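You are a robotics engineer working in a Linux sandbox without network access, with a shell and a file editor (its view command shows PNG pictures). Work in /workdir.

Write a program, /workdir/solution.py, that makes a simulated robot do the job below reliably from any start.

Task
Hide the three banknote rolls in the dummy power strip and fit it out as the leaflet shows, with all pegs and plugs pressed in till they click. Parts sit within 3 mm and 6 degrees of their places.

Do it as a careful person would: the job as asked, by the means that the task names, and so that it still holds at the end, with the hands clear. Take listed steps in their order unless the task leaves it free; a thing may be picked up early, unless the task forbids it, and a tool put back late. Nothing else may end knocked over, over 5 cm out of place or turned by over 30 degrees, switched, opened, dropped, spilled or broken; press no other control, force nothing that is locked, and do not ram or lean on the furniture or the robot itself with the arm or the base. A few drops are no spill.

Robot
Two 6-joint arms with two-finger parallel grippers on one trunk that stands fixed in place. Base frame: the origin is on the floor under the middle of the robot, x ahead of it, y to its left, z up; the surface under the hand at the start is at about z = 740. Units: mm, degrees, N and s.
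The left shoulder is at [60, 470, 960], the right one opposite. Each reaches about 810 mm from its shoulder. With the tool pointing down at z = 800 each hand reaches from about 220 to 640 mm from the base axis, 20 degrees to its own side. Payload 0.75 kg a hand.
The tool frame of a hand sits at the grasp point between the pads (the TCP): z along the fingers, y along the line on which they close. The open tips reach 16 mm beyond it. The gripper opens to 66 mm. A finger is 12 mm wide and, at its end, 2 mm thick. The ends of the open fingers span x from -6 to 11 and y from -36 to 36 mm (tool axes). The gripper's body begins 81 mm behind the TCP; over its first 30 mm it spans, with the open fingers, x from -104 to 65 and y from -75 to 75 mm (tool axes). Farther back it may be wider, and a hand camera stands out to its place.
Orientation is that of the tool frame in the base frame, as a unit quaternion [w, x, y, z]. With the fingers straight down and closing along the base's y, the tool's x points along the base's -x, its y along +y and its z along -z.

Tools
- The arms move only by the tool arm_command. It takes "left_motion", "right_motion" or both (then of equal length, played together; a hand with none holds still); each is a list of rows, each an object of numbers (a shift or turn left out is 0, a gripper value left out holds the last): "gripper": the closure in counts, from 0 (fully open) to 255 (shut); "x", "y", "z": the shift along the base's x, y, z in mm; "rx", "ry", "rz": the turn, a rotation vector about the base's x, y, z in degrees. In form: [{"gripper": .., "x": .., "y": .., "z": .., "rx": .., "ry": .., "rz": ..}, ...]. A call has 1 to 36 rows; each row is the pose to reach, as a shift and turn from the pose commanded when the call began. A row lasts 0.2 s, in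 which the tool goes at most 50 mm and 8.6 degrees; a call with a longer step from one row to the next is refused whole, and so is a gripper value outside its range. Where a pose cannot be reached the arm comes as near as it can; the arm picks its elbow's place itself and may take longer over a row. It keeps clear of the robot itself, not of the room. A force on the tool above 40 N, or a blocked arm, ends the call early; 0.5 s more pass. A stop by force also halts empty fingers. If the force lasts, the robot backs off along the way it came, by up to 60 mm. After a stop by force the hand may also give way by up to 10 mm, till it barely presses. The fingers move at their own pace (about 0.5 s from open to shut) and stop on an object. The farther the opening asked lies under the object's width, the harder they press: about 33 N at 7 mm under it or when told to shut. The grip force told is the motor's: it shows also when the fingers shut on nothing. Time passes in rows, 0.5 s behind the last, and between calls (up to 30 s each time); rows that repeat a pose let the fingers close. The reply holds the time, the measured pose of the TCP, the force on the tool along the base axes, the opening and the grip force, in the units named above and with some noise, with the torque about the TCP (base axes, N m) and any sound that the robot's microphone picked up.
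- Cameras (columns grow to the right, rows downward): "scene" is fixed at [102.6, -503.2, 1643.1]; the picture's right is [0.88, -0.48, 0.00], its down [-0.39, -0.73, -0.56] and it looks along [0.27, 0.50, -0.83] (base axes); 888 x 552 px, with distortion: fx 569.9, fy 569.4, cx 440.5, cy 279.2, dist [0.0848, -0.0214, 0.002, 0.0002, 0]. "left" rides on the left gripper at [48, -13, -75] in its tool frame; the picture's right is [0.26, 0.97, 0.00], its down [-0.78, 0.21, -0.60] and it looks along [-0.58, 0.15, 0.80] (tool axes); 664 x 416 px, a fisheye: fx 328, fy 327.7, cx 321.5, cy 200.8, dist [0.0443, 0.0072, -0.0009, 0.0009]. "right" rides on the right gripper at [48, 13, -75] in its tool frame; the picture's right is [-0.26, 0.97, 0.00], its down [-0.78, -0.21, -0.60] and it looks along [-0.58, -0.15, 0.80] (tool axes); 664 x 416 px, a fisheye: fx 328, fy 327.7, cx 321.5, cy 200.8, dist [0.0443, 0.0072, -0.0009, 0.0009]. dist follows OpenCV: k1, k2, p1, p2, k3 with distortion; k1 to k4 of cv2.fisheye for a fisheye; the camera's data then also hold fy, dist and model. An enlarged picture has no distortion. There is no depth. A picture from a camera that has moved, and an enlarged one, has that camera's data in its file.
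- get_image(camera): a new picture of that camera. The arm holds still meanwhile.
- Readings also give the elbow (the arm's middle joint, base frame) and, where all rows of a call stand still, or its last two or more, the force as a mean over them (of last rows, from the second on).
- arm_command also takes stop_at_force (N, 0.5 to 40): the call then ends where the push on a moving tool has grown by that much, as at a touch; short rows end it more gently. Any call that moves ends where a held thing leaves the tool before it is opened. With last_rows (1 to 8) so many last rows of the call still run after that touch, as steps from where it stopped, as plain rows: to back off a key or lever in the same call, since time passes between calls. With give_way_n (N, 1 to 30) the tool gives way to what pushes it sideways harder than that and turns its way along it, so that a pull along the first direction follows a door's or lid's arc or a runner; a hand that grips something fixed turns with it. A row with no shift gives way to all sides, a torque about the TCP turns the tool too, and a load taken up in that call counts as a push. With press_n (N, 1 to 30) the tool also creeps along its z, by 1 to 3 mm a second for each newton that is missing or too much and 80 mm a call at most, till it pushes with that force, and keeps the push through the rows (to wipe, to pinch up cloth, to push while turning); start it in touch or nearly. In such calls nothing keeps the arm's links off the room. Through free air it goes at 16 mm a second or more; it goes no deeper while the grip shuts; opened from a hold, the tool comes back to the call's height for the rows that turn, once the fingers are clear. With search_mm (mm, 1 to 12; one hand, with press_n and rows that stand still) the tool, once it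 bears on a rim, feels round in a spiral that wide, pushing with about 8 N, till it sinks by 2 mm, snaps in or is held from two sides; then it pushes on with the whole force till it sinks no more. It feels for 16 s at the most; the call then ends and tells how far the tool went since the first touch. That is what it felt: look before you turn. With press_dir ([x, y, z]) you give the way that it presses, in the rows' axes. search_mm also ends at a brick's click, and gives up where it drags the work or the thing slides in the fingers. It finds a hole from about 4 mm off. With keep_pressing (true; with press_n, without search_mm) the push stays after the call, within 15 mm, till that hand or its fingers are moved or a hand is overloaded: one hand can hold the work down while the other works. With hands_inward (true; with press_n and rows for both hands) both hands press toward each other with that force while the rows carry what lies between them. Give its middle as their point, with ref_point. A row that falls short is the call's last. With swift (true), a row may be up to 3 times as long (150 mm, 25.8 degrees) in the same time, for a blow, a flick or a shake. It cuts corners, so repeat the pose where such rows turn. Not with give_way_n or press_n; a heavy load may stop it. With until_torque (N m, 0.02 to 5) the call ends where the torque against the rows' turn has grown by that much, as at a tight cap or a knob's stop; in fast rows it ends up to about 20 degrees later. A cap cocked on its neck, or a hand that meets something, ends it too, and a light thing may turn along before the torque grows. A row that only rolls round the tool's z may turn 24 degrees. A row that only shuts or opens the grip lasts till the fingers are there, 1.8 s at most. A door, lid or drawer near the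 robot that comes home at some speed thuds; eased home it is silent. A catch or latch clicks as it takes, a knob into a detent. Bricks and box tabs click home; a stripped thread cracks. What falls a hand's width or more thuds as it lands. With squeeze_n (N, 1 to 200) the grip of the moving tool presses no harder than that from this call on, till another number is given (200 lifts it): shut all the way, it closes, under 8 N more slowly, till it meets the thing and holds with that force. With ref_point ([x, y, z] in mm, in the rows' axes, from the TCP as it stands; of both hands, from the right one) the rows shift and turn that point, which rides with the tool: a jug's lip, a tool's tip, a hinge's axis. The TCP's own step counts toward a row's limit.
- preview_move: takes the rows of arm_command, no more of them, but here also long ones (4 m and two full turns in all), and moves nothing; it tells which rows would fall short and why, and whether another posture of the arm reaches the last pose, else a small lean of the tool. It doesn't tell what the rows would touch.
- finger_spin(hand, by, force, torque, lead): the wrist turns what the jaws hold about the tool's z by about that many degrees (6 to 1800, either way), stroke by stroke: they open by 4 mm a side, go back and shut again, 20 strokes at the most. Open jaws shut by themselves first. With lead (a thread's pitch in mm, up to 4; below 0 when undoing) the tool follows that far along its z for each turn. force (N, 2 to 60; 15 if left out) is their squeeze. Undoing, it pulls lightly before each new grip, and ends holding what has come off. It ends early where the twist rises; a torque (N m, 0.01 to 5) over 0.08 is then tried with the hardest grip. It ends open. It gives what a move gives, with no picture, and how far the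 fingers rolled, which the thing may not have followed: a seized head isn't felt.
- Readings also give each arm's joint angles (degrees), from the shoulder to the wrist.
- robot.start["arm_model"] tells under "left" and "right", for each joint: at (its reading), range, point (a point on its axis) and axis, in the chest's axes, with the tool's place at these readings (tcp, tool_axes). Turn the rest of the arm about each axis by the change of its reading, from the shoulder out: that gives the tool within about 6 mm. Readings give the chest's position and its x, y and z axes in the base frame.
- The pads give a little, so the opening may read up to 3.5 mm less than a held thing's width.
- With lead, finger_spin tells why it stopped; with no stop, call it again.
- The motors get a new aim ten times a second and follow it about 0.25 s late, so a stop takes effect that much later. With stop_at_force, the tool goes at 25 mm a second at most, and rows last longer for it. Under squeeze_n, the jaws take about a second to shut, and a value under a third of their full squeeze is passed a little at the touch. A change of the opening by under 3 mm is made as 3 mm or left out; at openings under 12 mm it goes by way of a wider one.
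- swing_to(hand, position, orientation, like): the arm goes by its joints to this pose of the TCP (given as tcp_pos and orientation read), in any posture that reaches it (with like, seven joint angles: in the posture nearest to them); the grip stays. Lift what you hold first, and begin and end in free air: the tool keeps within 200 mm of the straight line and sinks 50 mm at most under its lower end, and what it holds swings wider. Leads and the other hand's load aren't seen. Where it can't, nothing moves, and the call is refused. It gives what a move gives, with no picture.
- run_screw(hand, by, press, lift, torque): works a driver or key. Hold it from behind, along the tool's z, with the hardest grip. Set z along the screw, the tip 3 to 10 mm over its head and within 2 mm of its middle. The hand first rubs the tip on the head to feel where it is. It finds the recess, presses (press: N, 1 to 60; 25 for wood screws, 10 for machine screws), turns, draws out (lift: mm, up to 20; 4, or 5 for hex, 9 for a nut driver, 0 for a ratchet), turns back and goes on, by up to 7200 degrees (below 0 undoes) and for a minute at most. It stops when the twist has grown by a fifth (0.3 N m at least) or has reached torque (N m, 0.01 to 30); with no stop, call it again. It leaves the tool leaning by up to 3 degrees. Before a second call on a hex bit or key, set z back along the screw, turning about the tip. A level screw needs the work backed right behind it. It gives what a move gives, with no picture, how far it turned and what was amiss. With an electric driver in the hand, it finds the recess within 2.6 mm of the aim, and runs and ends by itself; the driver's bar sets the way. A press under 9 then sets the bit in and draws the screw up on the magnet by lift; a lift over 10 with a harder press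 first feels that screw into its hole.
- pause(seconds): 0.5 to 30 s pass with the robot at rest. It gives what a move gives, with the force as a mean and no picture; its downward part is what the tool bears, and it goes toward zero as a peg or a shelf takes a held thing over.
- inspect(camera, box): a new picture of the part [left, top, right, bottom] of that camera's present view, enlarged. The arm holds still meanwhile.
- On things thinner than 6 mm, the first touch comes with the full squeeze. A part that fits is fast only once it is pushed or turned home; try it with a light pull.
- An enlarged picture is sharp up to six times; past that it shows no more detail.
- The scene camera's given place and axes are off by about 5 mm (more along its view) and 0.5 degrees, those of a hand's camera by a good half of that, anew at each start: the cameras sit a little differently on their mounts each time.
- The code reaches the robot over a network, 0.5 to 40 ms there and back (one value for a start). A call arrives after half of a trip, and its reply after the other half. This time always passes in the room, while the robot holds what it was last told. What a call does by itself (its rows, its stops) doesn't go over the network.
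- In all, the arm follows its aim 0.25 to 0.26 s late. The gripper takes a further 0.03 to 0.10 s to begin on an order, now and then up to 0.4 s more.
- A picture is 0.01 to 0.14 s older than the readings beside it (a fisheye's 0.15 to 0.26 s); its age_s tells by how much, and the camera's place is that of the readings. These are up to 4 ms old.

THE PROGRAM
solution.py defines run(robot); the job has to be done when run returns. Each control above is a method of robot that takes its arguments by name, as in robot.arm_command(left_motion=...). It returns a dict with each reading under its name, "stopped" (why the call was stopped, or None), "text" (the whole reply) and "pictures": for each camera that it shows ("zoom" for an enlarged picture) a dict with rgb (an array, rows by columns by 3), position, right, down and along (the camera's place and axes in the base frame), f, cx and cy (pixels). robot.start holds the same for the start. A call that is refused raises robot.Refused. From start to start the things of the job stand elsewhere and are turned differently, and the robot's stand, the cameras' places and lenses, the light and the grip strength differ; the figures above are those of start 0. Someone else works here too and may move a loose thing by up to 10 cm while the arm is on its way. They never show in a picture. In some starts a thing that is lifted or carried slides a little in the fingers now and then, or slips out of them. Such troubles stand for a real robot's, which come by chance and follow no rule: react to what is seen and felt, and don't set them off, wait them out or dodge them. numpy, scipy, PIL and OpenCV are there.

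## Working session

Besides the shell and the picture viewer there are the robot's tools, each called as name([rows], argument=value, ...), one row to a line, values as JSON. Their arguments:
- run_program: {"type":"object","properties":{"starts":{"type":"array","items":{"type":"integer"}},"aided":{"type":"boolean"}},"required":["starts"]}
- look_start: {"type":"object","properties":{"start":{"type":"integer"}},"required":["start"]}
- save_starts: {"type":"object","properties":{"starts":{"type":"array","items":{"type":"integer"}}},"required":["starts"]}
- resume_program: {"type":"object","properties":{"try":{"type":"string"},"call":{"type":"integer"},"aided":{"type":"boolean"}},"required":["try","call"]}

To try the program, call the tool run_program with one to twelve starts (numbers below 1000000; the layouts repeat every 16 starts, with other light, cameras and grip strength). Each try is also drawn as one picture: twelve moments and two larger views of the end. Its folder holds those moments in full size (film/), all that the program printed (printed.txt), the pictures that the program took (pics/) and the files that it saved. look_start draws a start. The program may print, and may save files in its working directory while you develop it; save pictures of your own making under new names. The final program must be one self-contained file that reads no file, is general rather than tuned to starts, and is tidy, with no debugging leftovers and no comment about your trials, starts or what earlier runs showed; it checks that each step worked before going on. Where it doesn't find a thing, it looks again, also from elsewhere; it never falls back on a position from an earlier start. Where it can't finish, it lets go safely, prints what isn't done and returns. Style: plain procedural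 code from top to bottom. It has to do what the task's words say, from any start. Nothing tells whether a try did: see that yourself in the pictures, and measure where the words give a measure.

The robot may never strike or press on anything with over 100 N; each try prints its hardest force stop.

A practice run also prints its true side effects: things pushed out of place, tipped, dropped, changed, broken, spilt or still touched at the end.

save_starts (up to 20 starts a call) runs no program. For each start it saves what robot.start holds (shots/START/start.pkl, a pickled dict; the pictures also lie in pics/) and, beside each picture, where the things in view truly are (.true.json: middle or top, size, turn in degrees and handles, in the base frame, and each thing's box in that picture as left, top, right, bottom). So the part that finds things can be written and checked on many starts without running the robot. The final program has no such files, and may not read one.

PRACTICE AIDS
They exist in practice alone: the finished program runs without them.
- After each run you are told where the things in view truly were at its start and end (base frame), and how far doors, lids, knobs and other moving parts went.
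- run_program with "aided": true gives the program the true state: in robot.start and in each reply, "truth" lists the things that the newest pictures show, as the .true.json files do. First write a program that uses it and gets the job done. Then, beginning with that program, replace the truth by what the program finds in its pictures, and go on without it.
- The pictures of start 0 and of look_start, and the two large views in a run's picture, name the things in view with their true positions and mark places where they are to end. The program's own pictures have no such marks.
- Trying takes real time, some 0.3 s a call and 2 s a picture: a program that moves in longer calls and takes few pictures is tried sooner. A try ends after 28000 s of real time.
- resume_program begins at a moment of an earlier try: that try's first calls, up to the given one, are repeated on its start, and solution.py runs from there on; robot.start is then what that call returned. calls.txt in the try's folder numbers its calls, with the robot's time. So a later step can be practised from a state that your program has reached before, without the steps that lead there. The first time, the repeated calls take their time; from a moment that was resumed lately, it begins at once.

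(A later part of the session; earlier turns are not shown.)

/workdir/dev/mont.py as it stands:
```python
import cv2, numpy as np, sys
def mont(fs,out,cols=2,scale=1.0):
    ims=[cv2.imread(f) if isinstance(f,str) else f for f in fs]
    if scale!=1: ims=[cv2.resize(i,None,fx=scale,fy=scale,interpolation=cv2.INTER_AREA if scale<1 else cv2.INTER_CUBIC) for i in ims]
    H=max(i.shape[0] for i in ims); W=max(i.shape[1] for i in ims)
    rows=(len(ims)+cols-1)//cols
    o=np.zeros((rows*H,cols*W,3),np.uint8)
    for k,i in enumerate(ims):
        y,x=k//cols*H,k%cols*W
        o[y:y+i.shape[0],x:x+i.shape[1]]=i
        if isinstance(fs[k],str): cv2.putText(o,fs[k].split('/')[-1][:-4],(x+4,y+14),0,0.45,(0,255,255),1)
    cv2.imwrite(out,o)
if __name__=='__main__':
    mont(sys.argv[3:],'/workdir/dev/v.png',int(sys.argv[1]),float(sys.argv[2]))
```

run_program(starts=[129,130,131,134,135,136,137,138,139,140,142,143])

```text
start 129: the program ran to its end; ended at 2131 s after 1179 calls; force stops 0; side effects: none; picture: runs/043_start129/film.png
truly, at the start (base frame, mm): blue banknote roll middle [568.0, 295.0, 759.0], turned 0.0 degrees; blue banknote roll middle [508.0, 295.0, 759.0], turned 0.0 degrees; blue banknote roll middle [448.0, 295.0, 759.0], turned 0.0 degrees; socket deck middle [435.0, 50.0, 756.0], turned -90.0 degrees; switch insert middle [379.0, 258.0, 762.0], turned -140.0 degrees; red socket insert middle [430.0, 447.0, 760.0], turned 122.0 degrees; yellow socket insert middle [526.0, 404.0, 760.0], turned 122.0 degrees; green socket insert middle [324.0, 381.0, 760.0], turned -32.0 degrees; blue socket insert middle [395.0, 375.0, 760.0], turned 81.0 degrees; face frame middle [343.0, 50.0, 754.0], turned -90.0 degrees;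 locking peg middle [345.0, -233.0, 757.0], turned 116.0 degrees; locking peg middle [412.0, -331.0, 757.0], turned -136.0 degrees; phone charger middle [664.0, -281.0, 753.0], turned -97.0 degrees; mains adaptor middle [506.0, -205.0, 764.0], turned -35.0 degrees; night light middle [589.0, -151.0, 768.0], turned -11.0 degrees; mosquito repeller middle [491.0, -341.0, 768.0], turned -82.0 degrees
truly, at the end (base frame, mm): socket deck middle [527.0, 49.0, 782.0], turned -90.0 degrees; switch insert middle [527.0, 157.0, 797.0], turned -90.0 degrees; red socket insert middle [527.0, 104.0, 795.0], turned -90.0 degrees; yellow socket insert middle [527.0, 50.0, 795.0], turned -90.0 degrees; green socket insert middle [527.0, -4.0, 795.0], turned 90.0 degrees; blue socket insert middle [528.0, -59.0, 795.0], turned 90.0 degrees; face frame middle [527.0, 49.0, 796.0], turned -90.0 degrees; locking peg middle [528.0, 198.0, 791.0], turned 99.0 degrees; phone charger middle [527.0, 104.0, 818.0], turned 90.0 degrees; mains adaptor middle [527.0, 51.0, 822.0], turned 90.0 degrees; night light middle [527.0, -5.0, 819.0], turned 90.0 degrees; mosquito repeller middle [528.0, -59.0, 813.0], turned -90.0 degrees; usb lamp middle [527.0, 104.0, 866.0], turned -91.0 degrees
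red socket: it slid in the fingers
night light: it slid in the fingers
The rolls are hidden and the power strip is fitted out.

start 130: the program ran to its end; ended at 1738 s after 1002 calls; force stops 0; side effects: none; picture: runs/043_start130/film.png
truly, at the start (base frame, mm): blue banknote roll middle [518.0, 345.0, 759.0], turned 0.0 degrees; blue banknote roll middle [458.0, 345.0, 759.0], turned 0.0 degrees; blue banknote roll middle [398.0, 345.0, 759.0], turned 0.0 degrees; socket deck middle [385.0, 100.0, 756.0], turned -90.0 degrees; switch insert middle [287.0, 316.0, 762.0], turned -23.0 degrees; red socket insert middle [356.0, 505.0, 760.0], turned -85.0 degrees; yellow socket insert middle [547.0, 433.0, 760.0], turned 1.0 degrees; green socket insert middle [299.0, 423.0, 760.0], turned 151.0 degrees; blue socket insert middle [483.0, 496.0, 760.0], turned 155.0 degrees; face frame middle [293.0, 100.0, 754.0], turned -90.0 degrees; locking peg middle [320.0, -100.0, 757.0], turned -136.0 degrees; locking peg middle [276.0, -208.0, 757.0], turned -75.0 degrees; phone charger middle [492.0, -264.0, 761.0], turned 36.0 degrees; mains adaptor middle [357.0, -204.0, 764.0], turned 177.0 degrees; night light middle [463.0, -154.0, 768.0], turned -125.0 degrees; mosquito repeller middle [367.0, -312.0, 768.0], turned -87.0 degrees
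truly, at the end (base frame, mm): socket deck middle [478.0, 100.0, 782.0], turned -90.0 degrees; switch insert middle [478.0, 208.0, 797.0], turned -90.0 degrees; red socket insert middle [478.0, 154.0, 795.0], turned -90.0 degrees; yellow socket insert middle [478.0, 100.0, 795.0], turned 90.0 degrees; green socket insert middle [477.0, 46.0, 795.0], turned -90.0 degrees; blue socket insert middle [477.0, -8.0, 795.0], turned -91.0 degrees; face frame middle [478.0, 100.0, 796.0], turned -90.0 degrees; locking peg middle [478.0, -48.0, 791.0], turned -121.0 degrees; locking peg middle [478.0, 248.0, 792.0], turned 103.0 degrees; phone charger middle [478.0, 154.0, 818.0], turned 90.0 degrees; mains adaptor middle [478.0, 100.0, 821.0], turned 90.0 degrees; night light middle [477.0, 45.0, 819.0], turned -90.0 degrees; mosquito repeller middle [477.0, -9.0, 813.0], turned -91.0 degrees; usb lamp middle [478.0, 154.0, 866.0], turned -91.0 degrees; dummy power strip middle [478.0, 100.0, 763.0], turned -90.0 degrees; brown parts board middle [403.0, 100.0, 761.0], turned -90.0 degrees
yellow socket: it slipped out of the fingers
left peg: the fingers did not get round it
The rolls are hidden and the power strip is fitted out.

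start 131: the program ran to its end; ended at 2112 s after 1222 calls; force stops 0; side effects: none; picture: runs/043_start131/film.png
truly, at the start (base frame, mm): blue banknote roll middle [618.0, 245.0, 759.0], turned 0.0 degrees; blue banknote roll middle [558.0, 245.0, 759.0], turned 0.0 degrees; blue banknote roll middle [498.0, 245.0, 759.0], turned 0.0 degrees; socket deck middle [485.0, 0.0, 756.0], turned -90.0 degrees; switch insert middle [442.0, 240.0, 762.0], turned 44.0 degrees; red socket insert middle [464.0, 329.0, 760.0], turned 75.0 degrees; yellow socket insert middle [674.0, 339.0, 758.0], turned -169.0 degrees; green socket insert middle [355.0, 341.0, 760.0], turned 156.0 degrees; blue socket insert middle [543.0, 360.0, 760.0], turned -90.0 degrees; face frame middle [393.0, 0.0, 754.0], turned -90.0 degrees; locking peg middle [335.0, -306.0, 757.0], turned 110.0 degrees; locking peg middle [644.0, -393.0, 757.0], turned 62.0 degrees; phone charger middle [635.0, -291.0, 761.0], turned 63.0 degrees; mains adaptor middle [476.0, -370.0, 764.0], turned 140.0 degrees; night light middle [575.0, -199.0, 768.0], turned 64.0 degrees; mosquito repeller middle [548.0, -340.0, 768.0], turned -93.0 degrees
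truly, at the end (base frame, mm): socket deck middle [578.0, -1.0, 782.0], turned -90.0 degrees; switch insert middle [578.0, 108.0, 797.0], turned -90.0 degrees; red socket insert middle [578.0, 54.0, 795.0], turned -90.0 degrees; yellow socket insert middle [578.0, 0.0, 795.0], turned 90.0 degrees; green socket insert middle [579.0, -54.0, 795.0], turned 90.0 degrees; blue socket insert middle [579.0, -109.0, 795.0], turned -90.0 degrees; face frame middle [578.0, -1.0, 796.0], turned -90.0 degrees; locking peg middle [578.0, 148.0, 791.0], turned 94.0 degrees; locking peg middle [578.0, -148.0, 791.0], turned -113.0 degrees; phone charger middle [578.0, 54.0, 819.0], turned 90.0 degrees; mains adaptor middle [578.0, 0.0, 821.0], turned 90.0 degrees; night light middle [579.0, -55.0, 818.0], turned -90.0 degrees; mosquito repeller middle [579.0, -110.0, 812.0], turned -90.0 degrees; usb lamp middle [578.0, 54.0, 866.0], turned 88.0 degrees
The rolls are hidden and the power strip is fitted out.

start 134: the program ran to its end; ended at 1931 s after 1114 calls; force stops 1, the hardest at 40 N; side effects: none; picture: runs/043_start134/film.png
truly, at the start (base frame, mm): blue banknote roll middle [568.0, 295.0, 759.0], turned 0.0 degrees; blue banknote roll middle [508.0, 295.0, 759.0], turned 0.0 degrees; blue banknote roll middle [448.0, 295.0, 759.0], turned 0.0 degrees; socket deck middle [435.0, 50.0, 756.0], turned -90.0 degrees; switch insert middle [391.0, 367.0, 762.0], turned 95.0 degrees; red socket insert middle [328.0, 364.0, 760.0], turned 86.0 degrees; yellow socket insert middle [634.0, 356.0, 756.0], turned 87.0 degrees; green socket insert middle [568.0, 420.0, 760.0], turned -90.0 degrees; blue socket insert middle [487.0, 428.0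, 760.0], turned -54.0 degrees; face frame middle [343.0, 50.0, 754.0], turned -90.0 degrees; locking peg middle [595.0, -323.0, 755.0], turned 116.0 degrees; locking peg middle [299.0, -244.0, 757.0], turned 50.0 degrees; phone charger middle [517.0, -271.0, 761.0], turned 170.0 degrees; mains adaptor middle [415.0, -197.0, 764.0], turned 153.0 degrees; night light middle [657.0, -207.0, 761.0], turned 34.0 degrees; mosquito repeller middle [301.0, -321.0, 768.0], turned 166.0 degrees
truly, at the end (base frame, mm): socket deck middle [527.0, 49.0, 782.0], turned -90.0 degrees; switch insert middle [528.0, 157.0, 797.0], turned 90.0 degrees; red socket insert middle [527.0, 104.0, 795.0], turned -90.0 degrees; yellow socket insert middle [527.0, 49.0, 795.0], turned 90.0 degrees; face frame middle [527.0, 49.0, 796.0], turned -90.0 degrees; locking peg middle [528.0, -98.0, 791.0], turned -120.0 degrees; locking peg middle [528.0, 198.0, 791.0], turned 69.0 degrees; phone charger middle [527.0, 104.0, 818.0], turned 90.0 degrees; mains adaptor middle [527.0, 49.0, 822.0], turned 90.0 degrees; night light middle [528.0, -5.0, 819.0], turned 91.0 degrees; mosquito repeller middle [528.0, -60.0, 813.0], turned -90.0 degrees; usb lamp middle [527.0, 103.0, 866.0], turned -91.0 degrees
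frame: it slid in the fingers
repeller: it is not where it was
The rolls are hidden and the power strip is fitted out.

start 135: the program ran to its end; ended at 1927 s after 1111 calls; force stops 0; side effects: none; picture: runs/043_start135/film.png
truly, at the start (base frame, mm): blue banknote roll middle [568.0, 295.0, 759.0], turned 0.0 degrees; blue banknote roll middle [508.0, 295.0, 759.0], turned 0.0 degrees; blue banknote roll middle [448.0, 295.0, 759.0], turned 0.0 degrees; socket deck middle [435.0, 50.0, 756.0], turned -90.0 degrees; switch insert middle [398.0, 347.0, 762.0], turned 180.0 degrees; red socket insert middle [366.0, 446.0, 760.0], turned -50.0 degrees; yellow socket insert middle [596.0, 400.0, 760.0], turned 100.0 degrees; green socket insert middle [309.0, 273.0, 760.0], turned 4.0 degrees; blue socket insert middle [458.0, 445.0, 760.0], turned -114.0 degrees; face frame middle [343.0, 50.0, 754.0], turned -90.0 degrees; locking peg middle [416.0, -262.0, 757.0], turned 94.0 degrees; locking peg middle [295.0, -234.0, 751.0], turned 121.0 degrees; phone charger middle [558.0, -275.0, 779.0], turned -90.0 degrees; mains adaptor middle [296.0, -310.0, 764.0], turned 176.0 degrees; night light middle [660.0, -208.0, 761.0], turned 45.0 degrees; mosquito repeller middle [481.0, -337.0, 768.0], turned -108.0 degrees
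truly, at the end (base frame, mm): socket deck middle [528.0, 49.0, 782.0], turned -90.0 degrees; switch insert middle [528.0, 157.0, 797.0], turned 90.0 degrees; red socket insert middle [528.0, 103.0, 795.0], turned 90.0 degrees; yellow socket insert middle [528.0, 49.0, 795.0], turned 90.0 degrees; green socket insert middle [527.0, -5.0, 795.0], turned 90.0 degrees; blue socket insert middle [527.0, -59.0, 795.0], turned -90.0 degrees; face frame middle [528.0, 49.0, 796.0], turned -90.0 degrees; locking peg middle [528.0, 197.0, 791.0], turned 81.0 degrees; locking peg middle [528.0, -99.0, 792.0], turned -23.0 degrees; phone charger middle [528.0, 104.0, 818.0], turned 90.0 degrees; mains adaptor middle [528.0, 49.0, 821.0], turned 90.0 degrees; night light middle [527.0, -5.0, 819.0], turned -90.0 degrees; mosquito repeller middle [527.0, -60.0, 813.0], turned -90.0 degrees; usb lamp middle [528.0, 104.0, 866.0], turned 90.0 degrees
right peg: it is not where it was
The rolls are hidden and the power strip is fitted out.

start 136: the program ran to its end; ended at 1926 s after 1103 calls; force stops 0; side effects: none; picture: runs/043_start136/film.png
truly, at the start (base frame, mm): blue banknote roll middle [568.0, 295.0, 759.0], turned 0.0 degrees; blue banknote roll middle [508.0, 295.0, 759.0], turned 0.0 degrees; blue banknote roll middle [448.0, 295.0, 759.0], turned 0.0 degrees; socket deck middle [435.0, 50.0, 756.0], turned -90.0 degrees; switch insert middle [332.0, 439.0, 762.0], turned -112.0 degrees; red socket insert middle [412.0, 376.0, 760.0], turned 113.0 degrees; yellow socket insert middle [679.0, 359.0, 752.0], turned -27.0 degrees; green socket insert middle [402.0, 454.0, 760.0], turned 60.0 degrees; blue socket insert middle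 [542.0, 446.0, 760.0], turned 154.0 degrees; face frame middle [345.0, 80.0, 754.0], turned -93.0 degrees; locking peg middle [367.0, -119.0, 757.0], turned 161.0 degrees; locking peg middle [317.0, -275.0, 757.0], turned 101.0 degrees; phone charger middle [570.0, -312.0, 761.0], turned -86.0 degrees; mains adaptor middle [433.0, -347.0, 764.0], turned -43.0 degrees; night light middle [529.0, -209.0, 768.0], turned 119.0 degrees; mosquito repeller middle [427.0, -163.0, 768.0], turned -40.0 degrees
truly, at the end (base frame, mm): socket deck middle [528.0, 50.0, 782.0], turned -90.0 degrees; switch insert middle [528.0, 158.0, 797.0], turned 90.0 degrees; red socket insert middle [527.0, 105.0, 795.0], turned -90.0 degrees; yellow socket insert middle [528.0, 51.0, 795.0], turned -90.0 degrees; green socket insert middle [528.0, -4.0, 795.0], turned 89.0 degrees; blue socket insert middle [528.0, -58.0, 795.0], turned 90.0 degrees; face frame middle [528.0, 50.0, 796.0], turned -90.0 degrees; locking peg middle [528.0, 198.0, 791.0], turned 97.0 degrees; locking peg middle [528.0, -98.0, 792.0], turned -114.0 degrees; phone charger middle [527.0, 105.0, 818.0], turned 90.0 degrees; mains adaptor middle [528.0, 51.0, 822.0], turned 90.0 degrees; night light middle [528.0, -4.0, 819.0], turned -91.0 degrees; mosquito repeller middle [528.0, -58.0, 813.0], turned -90.0 degrees; usb lamp middle [527.0, 105.0, 866.0], turned -90.0 degrees
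yellow socket: it is not where it was
The rolls are hidden and the power strip is fitted out.

start 137: the program ran to its end; ended at 2112 s after 1218 calls; force stops 1, the hardest at 40 N; side effects: none; picture: runs/043_start137/film.png
truly, at the start (base frame, mm): blue banknote roll middle [618.0, 345.0, 759.0], turned 0.0 degrees; blue banknote roll middle [558.0, 345.0, 759.0], turned 0.0 degrees; blue banknote roll middle [498.0, 345.0, 759.0], turned 0.0 degrees; socket deck middle [485.0, 100.0, 756.0], turned -90.0 degrees; switch insert middle [394.0, 374.0, 762.0], turned 6.0 degrees; red socket insert middle [538.0, 480.0, 760.0], turned 60.0 degrees; yellow socket insert middle [762.0, 402.0, 752.0], turned -134.0 degrees; green socket insert middle [384.0, 474.0, 760.0], turned 3.0 degrees; blue socket insert middle [416.0, 308.0, 760.0], turned 88.0 degrees; face frame middle [393.0, 100.0, 754.0], turned -90.0 degrees; locking peg middle [452.0, -300.0, 757.0], turned 160.0 degrees; locking peg middle [518.0, -251.0, 757.0], turned 81.0 degrees; phone charger middle [689.0, -214.0, 753.0], turned -10.0 degrees; mains adaptor middle [632.0, -280.0, 764.0], turned 54.0 degrees; night light middle [598.0, -93.0, 769.0], turned -175.0 degrees; mosquito repeller middle [348.0, -263.0, 768.0], turned 175.0 degrees
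truly, at the end (base frame, mm): socket deck middle [577.0, 99.0, 782.0], turned -90.0 degrees; switch insert middle [577.0, 208.0, 797.0], turned 90.0 degrees; red socket insert middle [577.0, 154.0, 795.0], turned -90.0 degrees; yellow socket insert middle [577.0, 99.0, 795.0], turned 90.0 degrees; green socket insert middle [577.0, 45.0, 795.0], turned 90.0 degrees; blue socket insert middle [577.0, -8.0, 795.0], turned -90.0 degrees; face frame middle [577.0, 99.0, 796.0], turned -90.0 degrees; locking peg middle [578.0, 248.0, 791.0], turned 86.0 degrees; locking peg middle [578.0, -48.0, 792.0], turned -130.0 degrees; phone charger middle [577.0, 154.0, 818.0], turned -90.0 degrees; mains adaptor middle [577.0, 100.0, 822.0], turned 90.0 degrees; night light middle [577.0, 45.0, 819.0], turned -90.0 degrees; mosquito repeller middle [577.0, -9.0, 813.0], turned -90.0 degrees; usb lamp middle [577.0, 154.0, 866.0], turned -90.0 degrees
The rolls are hidden and the power strip is fitted out.

start 138: the program ran to its end; ended at 2126 s after 1204 calls; force stops 0; side effects: none; picture: runs/043_start138/film.png
truly, at the start (base frame, mm): blue banknote roll middle [618.0, 245.0, 759.0], turned 0.0 degrees; blue banknote roll middle [558.0, 245.0, 759.0], turned 0.0 degrees; blue banknote roll middle [498.0, 245.0, 759.0], turned 0.0 degrees; socket deck middle [485.0, 0.0, 756.0], turned -90.0 degrees; switch insert middle [363.0, 236.0, 762.0], turned 46.0 degrees; red socket insert middle [461.0, 404.0, 760.0], turned -141.0 degrees; yellow socket insert middle [649.0, 324.0, 760.0], turned 165.0 degrees; green socket insert middle [435.0, 325.0, 760.0], turned 25.0 degrees; blue socket insert middle [446.0, 257.0, 760.0], turned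 108.0 degrees; face frame middle [393.0, 0.0, 754.0], turned -90.0 degrees; locking peg middle [434.0, -261.0, 757.0], turned 26.0 degrees; locking peg middle [353.0, -289.0, 757.0], turned 28.0 degrees; phone charger middle [645.0, -320.0, 761.0], turned 4.0 degrees; mains adaptor middle [460.0, -214.0, 764.0], turned -4.0 degrees; night light middle [686.0, -100.0, 760.0], turned 138.0 degrees; mosquito repeller middle [481.0, -352.0, 768.0], turned 74.0 degrees
truly, at the end (base frame, mm): socket deck middle [577.0, 0.0, 782.0], turned -90.0 degrees; switch insert middle [577.0, 108.0, 797.0], turned -90.0 degrees; red socket insert middle [577.0, 54.0, 795.0], turned 90.0 degrees; yellow socket insert middle [577.0, 0.0, 795.0], turned 90.0 degrees; green socket insert middle [577.0, -54.0, 795.0], turned 90.0 degrees; blue socket insert middle [577.0, -108.0, 795.0], turned 90.0 degrees; face frame middle [577.0, 0.0, 796.0], turned -90.0 degrees; locking peg middle [577.0, -148.0, 791.0], turned -83.0 degrees; locking peg middle [578.0, 148.0, 791.0], turned 95.0 degrees; phone charger middle [577.0, 55.0, 818.0], turned 90.0 degrees; mains adaptor middle [577.0, 1.0, 821.0], turned 90.0 degrees; night light middle [577.0, -55.0, 819.0], turned 90.0 degrees; mosquito repeller middle [577.0, -109.0, 813.0], turned -90.0 degrees; usb lamp middle [577.0, 55.0, 866.0], turned 91.0 degrees
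The rolls are hidden and the power strip is fitted out.

start 139: the program ran to its end; ended at 1781 s after 1052 calls; force stops 0; side effects: none; picture: runs/043_start139/film.png
truly, at the start (base frame, mm): blue banknote roll middle [568.0, 295.0, 759.0], turned 0.0 degrees; blue banknote roll middle [508.0, 295.0, 759.0], turned 0.0 degrees; blue banknote roll middle [448.0, 295.0, 759.0], turned 0.0 degrees; socket deck middle [435.0, 50.0, 756.0], turned -90.0 degrees; switch insert middle [390.0, 252.0, 762.0], turned 22.0 degrees; red socket insert middle [395.0, 357.0, 760.0], turned 79.0 degrees; yellow socket insert middle [683.0, 355.0, 752.0], turned 116.0 degrees; green socket insert middle [302.0, 386.0, 760.0], turned -96.0 degrees; blue socket insert middle [476.0, 442.0, 760.0], turned -46.0 degrees; face frame middle [343.0, 50.0, 754.0], turned -90.0 degrees; locking peg middle [436.0, -353.0, 757.0], turned 131.0 degrees; locking peg middle [326.0, -304.0, 757.0], turned -162.0 degrees; phone charger middle [514.0, -293.0, 761.0], turned 26.0 degrees; mains adaptor middle [463.0, -190.0, 782.0], turned -90.0 degrees; night light middle [590.0, -160.0, 768.0], turned -12.0 degrees; mosquito repeller middle [409.0, -303.0, 768.0], turned -148.0 degrees
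truly, at the end (base frame, mm): socket deck middle [527.0, 49.0, 782.0], turned -90.0 degrees; switch insert middle [527.0, 157.0, 797.0], turned 90.0 degrees; red socket insert middle [527.0, 104.0, 795.0], turned 90.0 degrees; yellow socket insert middle [527.0, 50.0, 795.0], turned 90.0 degrees; green socket insert middle [527.0, -4.0, 795.0], turned -89.0 degrees; blue socket insert middle [527.0, -58.0, 795.0], turned -90.0 degrees; face frame middle [527.0, 49.0, 796.0], turned -90.0 degrees; locking peg middle [527.0, 198.0, 792.0], turned 82.0 degrees; phone charger middle [527.0, 104.0, 818.0], turned 90.0 degrees; mains adaptor middle [527.0, 49.0, 822.0], turned -90.0 degrees; night light middle [527.0, -4.0, 819.0], turned 91.0 degrees; mosquito repeller middle [527.0, -58.0, 813.0], turned -90.0 degrees; usb lamp middle [526.0, 104.0, 866.0], turned -90.0 degrees
blue socket: it slid in the fingers
The rolls are hidden and the power strip is fitted out.

start 140: the program ran to its end; ended at 1655 s after 936 calls; force stops 0; side effects: none; picture: runs/043_start140/film.png
truly, at the start (base frame, mm): blue banknote roll middle [518.0, 245.0, 759.0], turned 0.0 degrees; blue banknote roll middle [458.0, 245.0, 759.0], turned 0.0 degrees; blue banknote roll middle [398.0, 245.0, 759.0], turned 0.0 degrees; socket deck middle [385.0, 0.0, 756.0], turned -90.0 degrees; switch insert middle [281.0, 413.0, 762.0], turned -138.0 degrees; red socket insert middle [349.0, 319.0, 760.0], turned -57.0 degrees; yellow socket insert middle [520.0, 332.0, 760.0], turned 82.0 degrees; green socket insert middle [553.0, 405.0, 760.0], turned -80.0 degrees; blue socket insert middle [443.0, 360.0, 760.0], turned -90.0 degrees; face frame middle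 [293.0, 0.0, 754.0], turned -90.0 degrees; locking peg middle [350.0, -356.0, 757.0], turned 124.0 degrees; locking peg middle [381.0, -324.0, 757.0], turned 14.0 degrees; phone charger middle [483.0, -387.0, 761.0], turned 162.0 degrees; mains adaptor middle [417.0, -401.0, 764.0], turned -111.0 degrees; night light middle [605.0, -237.0, 760.0], turned 4.0 degrees; mosquito repeller middle [430.0, -279.0, 768.0], turned 173.0 degrees
truly, at the end (base frame, mm): socket deck middle [478.0, 0.0, 782.0], turned -90.0 degrees; switch insert middle [478.0, 109.0, 797.0], turned -90.0 degrees; red socket insert middle [478.0, 54.0, 795.0], turned 90.0 degrees; yellow socket insert middle [478.0, 1.0, 795.0], turned -90.0 degrees; green socket insert middle [478.0, -53.0, 795.0], turned -90.0 degrees; blue socket insert middle [478.0, -107.0, 795.0], turned -90.0 degrees; face frame middle [478.0, 1.0, 796.0], turned -90.0 degrees; locking peg middle [479.0, 148.0, 791.0], turned 76.0 degrees; locking peg middle [478.0, -148.0, 791.0], turned -61.0 degrees; phone charger middle [478.0, 54.0, 818.0], turned -90.0 degrees; mains adaptor middle [478.0, 1.0, 822.0], turned 90.0 degrees; night light middle [478.0, -54.0, 818.0], turned 90.0 degrees; mosquito repeller middle [478.0, -108.0, 813.0], turned -90.0 degrees; usb lamp middle [478.0, 53.0, 866.0], turned 90.0 degrees
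The rolls are hidden and the power strip is fitted out.

start 142: the program ran to its end; ended at 2170 s after 1283 calls; force stops 0; side effects: none; picture: runs/043_start142/film.png
truly, at the start (base frame, mm): blue banknote roll middle [618.0, 245.0, 759.0], turned 0.0 degrees; blue banknote roll middle [558.0, 245.0, 759.0], turned 0.0 degrees; blue banknote roll middle [498.0, 245.0, 759.0], turned 0.0 degrees; socket deck middle [485.0, 0.0, 756.0], turned -90.0 degrees; switch insert middle [381.0, 231.0, 762.0], turned 52.0 degrees; red socket insert middle [478.0, 319.0, 760.0], turned 12.0 degrees; yellow socket insert middle [614.0, 349.0, 760.0], turned -160.0 degrees; green socket insert middle [355.0, 333.0, 760.0], turned -149.0 degrees; blue socket insert middle [542.0, 406.0, 760.0], turned 109.0 degrees; face frame middle [393.0, 0.0, 754.0], turned -90.0 degrees; locking peg middle [451.0, -197.0, 757.0], turned -167.0 degrees; locking peg middle [338.0, -121.0, 751.0], turned 142.0 degrees; phone charger middle [575.0, -308.0, 761.0], turned 161.0 degrees; mains adaptor middle [639.0, -391.0, 764.0], turned -117.0 degrees; night light middle [701.0, -274.0, 761.0], turned 42.0 degrees; mosquito repeller middle [505.0, -376.0, 768.0], turned -17.0 degrees
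truly, at the end (base frame, mm): socket deck middle [577.0, 0.0, 782.0], turned -90.0 degrees; switch insert middle [577.0, 108.0, 797.0], turned -90.0 degrees; red socket insert middle [576.0, 54.0, 795.0], turned -90.0 degrees; yellow socket insert middle [577.0, 0.0, 795.0], turned -90.0 degrees; green socket insert middle [577.0, -54.0, 795.0], turned -91.0 degrees; blue socket insert middle [576.0, -108.0, 795.0], turned 90.0 degrees; face frame middle [577.0, 0.0, 796.0], turned -90.0 degrees; locking peg middle [577.0, -148.0, 791.0], turned -111.0 degrees; locking peg middle [577.0, 148.0, 791.0], turned 119.0 degrees; phone charger middle [576.0, 55.0, 818.0], turned 90.0 degrees; mains adaptor middle [577.0, 0.0, 821.0], turned 90.0 degrees; night light middle [577.0, -55.0, 819.0], turned -91.0 degrees; mosquito repeller middle [576.0, -108.0, 813.0], turned -90.0 degrees; usb lamp middle [576.0, 55.0, 866.0], turned 90.0 degrees
roll 3: it slipped out of the fingers
frame: the fingers did not get round it
The rolls are hidden and the power strip is fitted out.

start 143: the program ran to its end; ended at 1878 s after 1099 calls; force stops 0; side effects: none; picture: runs/043_start143/film.png
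truly, at the start (base frame, mm): blue banknote roll middle [568.0, 295.0, 759.0], turned 0.0 degrees; blue banknote roll middle [508.0, 295.0, 759.0], turned 0.0 degrees; blue banknote roll middle [448.0, 295.0, 759.0], turned 0.0 degrees; socket deck middle [435.0, 50.0, 756.0], turned -90.0 degrees; switch insert middle [380.0, 277.0, 762.0], turned -173.0 degrees; red socket insert middle [435.0, 386.0, 760.0], turned 79.0 degrees; yellow socket insert middle [752.0, 360.0, 752.0], turned -90.0 degrees; green socket insert middle [326.0, 368.0, 760.0], turned -144.0 degrees; blue socket insert middle [559.0, 418.0, 760.0], turned -58.0 degrees; face frame middle [343.0, 50.0, 754.0], turned -90.0 degrees; locking peg middle [545.0, -332.0, 757.0], turned 123.0 degrees; locking peg middle [392.0, -199.0, 757.0], turned -171.0 degrees; phone charger middle [595.0, -286.0, 761.0], turned 146.0 degrees; mains adaptor middle [466.0, -338.0, 764.0], turned 106.0 degrees; night light middle [521.0, -151.0, 769.0], turned -97.0 degrees; mosquito repeller middle [309.0, -318.0, 768.0], turned -169.0 degrees
truly, at the end (base frame, mm): socket deck middle [528.0, 48.0, 782.0], turned -90.0 degrees; switch insert middle [528.0, 156.0, 797.0], turned 90.0 degrees; red socket insert middle [527.0, 102.0, 795.0], turned -90.0 degrees; yellow socket insert middle [527.0, 48.0, 795.0], turned -90.0 degrees; green socket insert middle [527.0, -6.0, 795.0], turned -90.0 degrees; blue socket insert middle [527.0, -60.0, 795.0], turned -91.0 degrees; face frame middle [527.0, 48.0, 796.0], turned -90.0 degrees; locking peg middle [528.0, 196.0, 791.0], turned 99.0 degrees; locking peg middle [527.0, -100.0, 791.0], turned -146.0 degrees; phone charger middle [527.0, 102.0, 818.0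], turned 90.0 degrees; mains adaptor middle [527.0, 48.0, 822.0], turned 90.0 degrees; night light middle [527.0, -7.0, 819.0], turned -90.0 degrees; mosquito repeller middle [527.0, -61.0, 813.0], turned -91.0 degrees; usb lamp middle [528.0, 102.0, 866.0], turned -90.0 degrees
red socket: it slid in the fingers
switch: it is not where it was
adaptor: it slid in the fingers
The rolls are hidden and the power strip is fitted out.
```

```bash
cd /workdir/dev; export OMP_NUM_THREADS=1; python - <<'EOF'
import glob,os,cv2
from mont import mont
ims=[]
for s in (129,130,131,134,135,136,137,138,139,140,142,143):
    fs=sorted((int(os.path.basename(f).split('_')[0]),f) for f in glob.glob(f'/workdir/runs/043_start{s}/pics/*right.png'))
    im=cv2.imread(fs[-1][1]); cv2.putText(im,'%d %s'%(s,os.path.basename(fs[-1][1])[:-4]),(3,18),0,.7,(0,255,255),2); ims.append(im)
mont(ims,'v.png',4,0.75)
EOF
for s in 142; do grep -c . ../runs/043_start$s/calls.txt; ls ../runs/043_start$s/pics/*.png | xargs -n1 basename | sort -n | head -75 | tr '\n' ' '; done
```

```text
1283
000_left.png 000_right.png 000_scene.png 002_left.png 005_right.png 006_scene.png 009_left.png 014_right.png 018_left.png 022_right.png 026_left.png 029_right.png 031_left.png 034_right.png 037_left.png 039_left.png 042_right.png 044_left.png 047_right.png 049_left.png 052_right.png 054_right.png 058_left.png 061_left.png 066_left.png 076_left.png 078_left.png 084_left.png 088_left.png 100_left.png 102_left.png 105_left.png 108_left.png 118_left.png 120_left.png 126_left.png 130_left.png 140_left.png 143_left.png 145_left.png 149_left.png 161_left.png 164_left.png 168_left.png 172_left.png 181_left.png 185_right.png 187_right.png 196_right.png 200_right.png 205_right.png 209_right.png 224_right.png 227_right.png 230_right.png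 241_right.png 244_right.png 249_right.png 252_right.png 264_right.png 267_left.png 271_right.png 273_right.png 275_left.png 276_right.png 281_left.png 282_right.png 295_left.png 296_right.png 299_left.png 300_right.png 306_left.png 307_right.png 311_left.png 312_right.png 
```

View /workdir/dev/v.png

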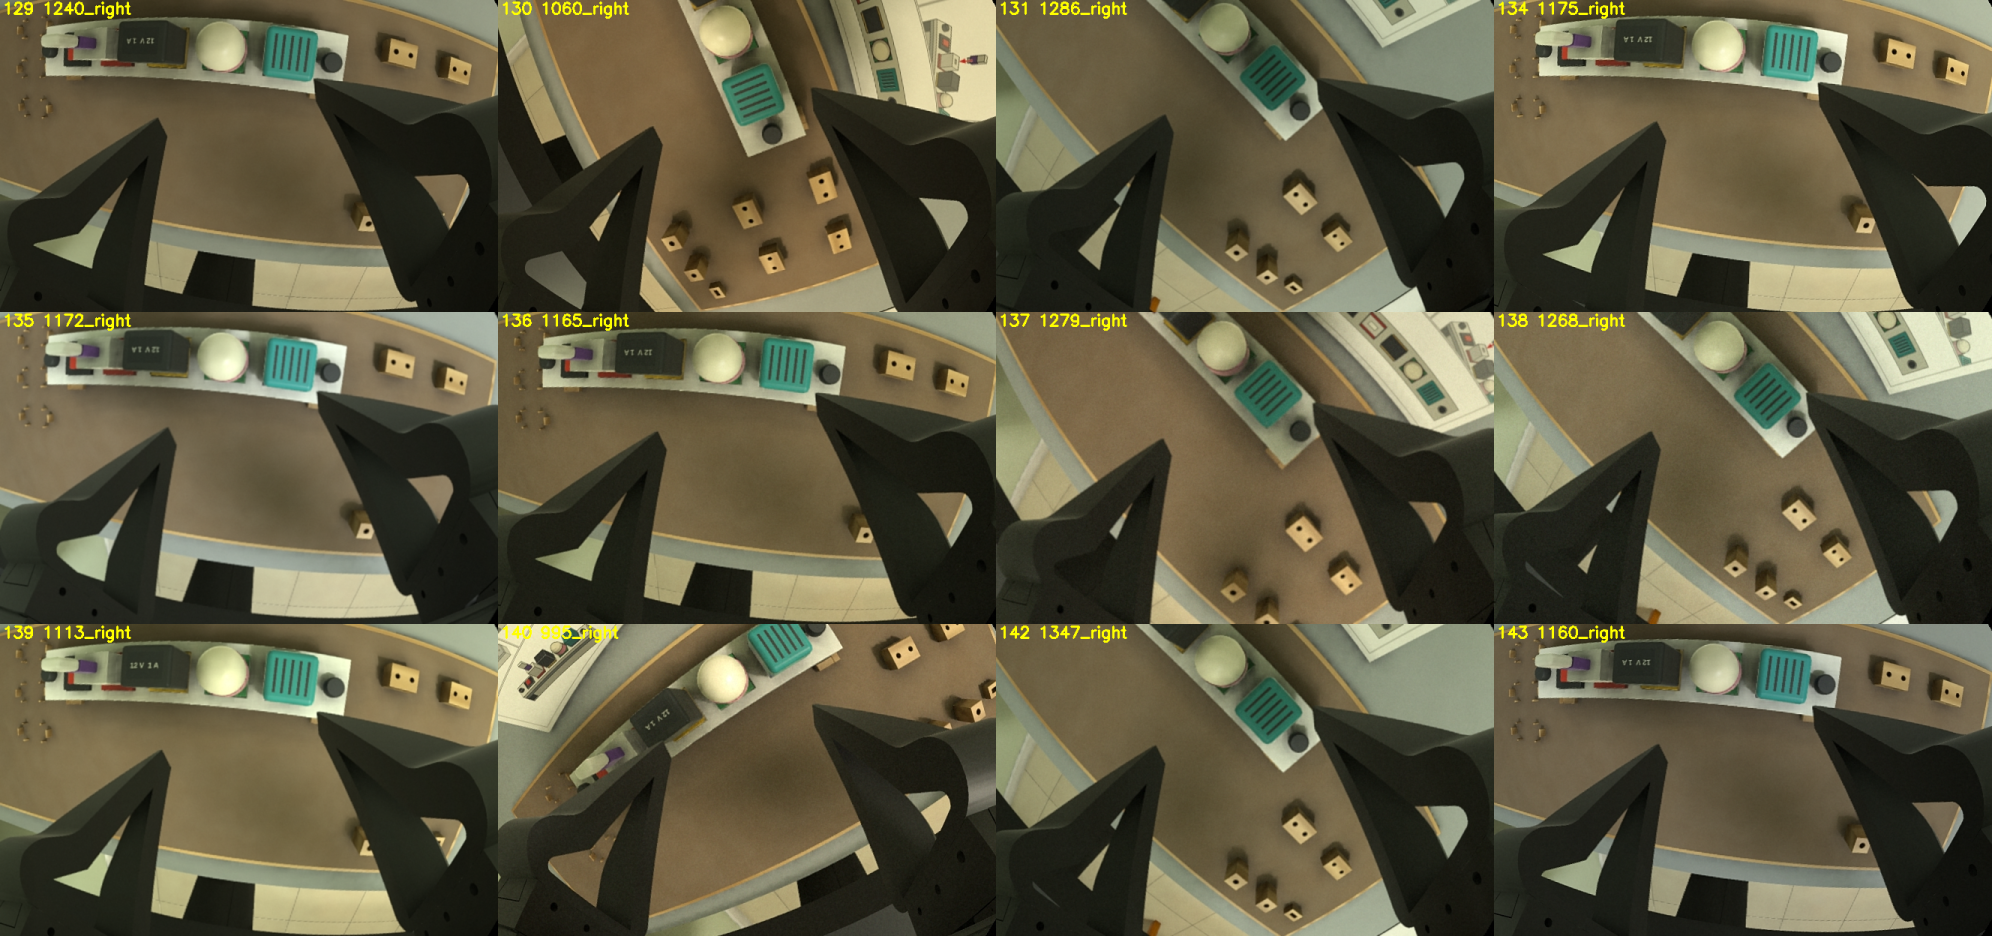

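```bash
cd /workdir/dev; export OMP_NUM_THREADS=1; python - <<'EOF'
import glob,os,cv2
from mont import mont
ims=[]
for s in (129,130,131,134,135,136,137,138,139,140,142,143):
    fs=sorted((int(os.path.basename(f).split('_')[0]),f) for f in glob.glob(f'/workdir/runs/043_start{s}/pics/*.png') if 'scene' not in f)
    i=next(i for i in range(10,len(fs)-1) if fs[i][0]>120 and fs[i+1][0]-fs[i][0]==1 and 'left' in fs[i][1] and 'right' in fs[i+1][1])
    l=[f for k,f in fs[:i] if 'left' in f]; r=[f for k,f in fs[:i] if 'right' in f]
    for f in (fs[i-3][1],fs[i-2][1]):
        im=cv2.imread(f); cv2.putText(im,'%d %s'%(s,os.path.basename(f)[:-4]),(3,22),0,.8,(0,255,255),2); ims.append(im)
mont(ims,'v.png',4,0.7)
EOF
```

```text
(no output)
```

View /workdir/dev/v.png

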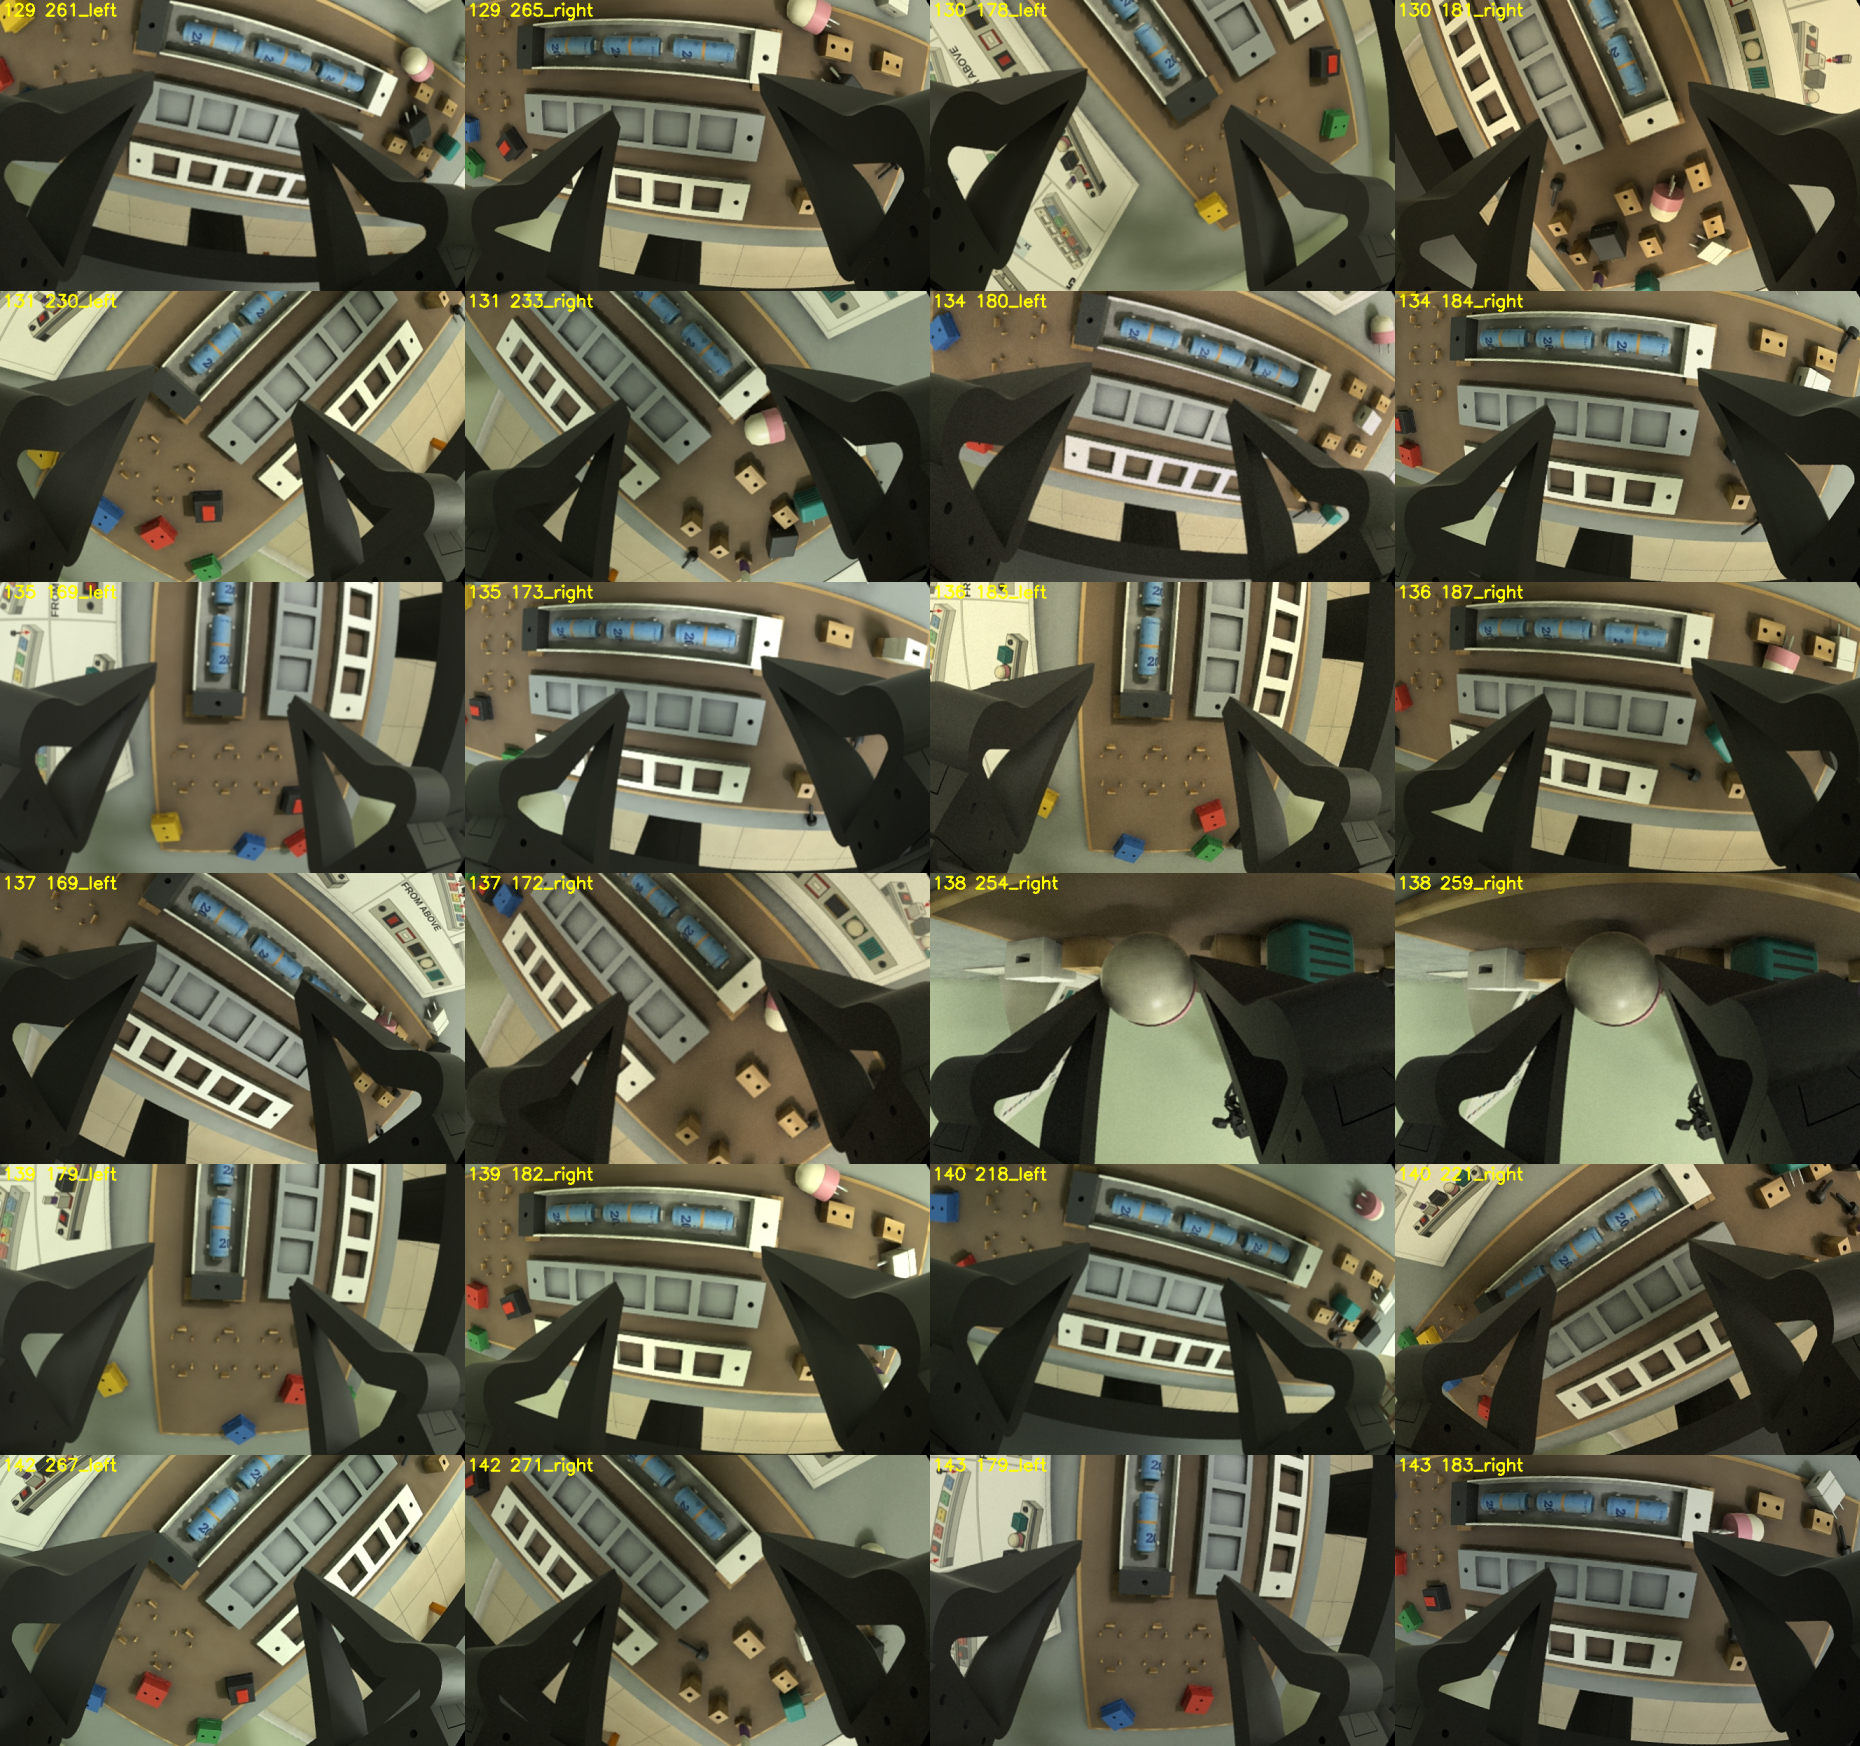

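```bash
cd /workdir/dev; export OMP_NUM_THREADS=1; python - <<'EOF'
import glob,os,cv2
from mont import mont
fs=sorted((int(os.path.basename(f).split('_')[0]),f) for f in glob.glob('/workdir/runs/043_start138/pics/*.png') if 'scene' not in f)
ims=[]
for k,f in fs:
    if 150<=k<=235:
        im=cv2.imread(f); cv2.putText(im,os.path.basename(f)[:-4],(3,22),0,.8,(0,255,255),2); ims.append(im)
mont(ims,'v.png',5,0.55)
EOF
cd /workdir; cmp solution.py runs/043_start143/solution.py && echo identical; grep -n "^import\|^from" solution.py; grep -n -i "open(\|truth\|pickle\|debug\|trial\|start [0-9]\|say(" solution.py; grep -n "^ *#" solution.py | cut -c1-150; grep -n "print(" solution.py | cut -c1-140
```

```text
identical
7:import itertools
9:import cv2
10:import numpy as np
11:from scipy.spatial import ConvexHull
12:from scipy.spatial.transform import Rotation
14:# ---------------------------------------------------------------- frames
15:# Lengths are in mm and angles in degrees. A pose is a 4 x 4 matrix; a step is a shift and a rotation vector.
77:# ---------------------------------------------------------------- shapes
78:# A shape has convex solids, which hide and collide, and samples of its edges, of its turned outlines
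79:# and of its coloured faces, which are compared with pictures. A body is a shape with a pose.
81:# Mean and spread of log(red / green), log(blue / green) and log(brightness), each less that of the board.
210:# ---------------------------------------------------------------- the things of the job
211:# All places are given in the board's frame, which lies on the board's surface under the middle of the
212:# strip's base, with y along the strip toward its dark end.
466:# ---------------------------------------------------------------- cameras and edge fitting
683:# ---------------------------------------------------------------- arm kinematics
768:# ---------------------------------------------------------------- where the hands truly are
769:# The readings err by the stand's place, by joint offsets, by the joints' flex under gravity and by a small
770:# local rest. A Kalman filter learns these errors from every picture of a hand's camera.
866:# ---------------------------------------------------------------- moving the arms
867:# A joint stays put until its aim leads it by more than its friction, so each aim is set that much ahead.
1023:# ---------------------------------------------------------------- pushing
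1024:# Under a push each joint lags behind its aim, by its torque over its stiffness (N m per degree).
1027:# For each push: its force, and to which side it leans.
1069:# ---------------------------------------------------------------- looking
1070:# A part is a dict of its shape, its pose (None while it is lost) and the covariance of that pose.
1228:# ---------------------------------------------------------------- free space
1280:# Points on a finger and on the rest of the gripper, in three grades of detail.
1383:# ---------------------------------------------------------------- finding the parts
1766:# ---------------------------------------------------------------- choosing grasps
1767:# A grasp is the tool's pose in the part's frame. Where no one grasp serves both to take a part and to seat it,
1768:# the part is put down on the way, turned or within the other hand's reach, and taken anew.
1984:# ---------------------------------------------------------------- taking a part
1985:# Long parts are carried by both hands. Each hand keeps its own estimate (grip) of the part's pose in it.
2129:# ---------------------------------------------------------------- putting it in its place
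2130:# The hands steer the lowest point of the part, as that is what has to find its way in.
2132:# For each approach to a seat: how far it is aimed toward the shoulder and across, and how far a round plug is twisted.
2298:# ---------------------------------------------------------------- the job
2337:        print('lowering %s: %s' % (part['name'], setback))
2361:        print('%s: %s' % (label, setback))
2367:            print('backing off: %s' % setback)
2492:        print('The power strip was not found.')
2496:    print('Not done: %s.' % ', '.join(undone) if undone else 'The rolls are hidden and the power strip is fitted out.')
```

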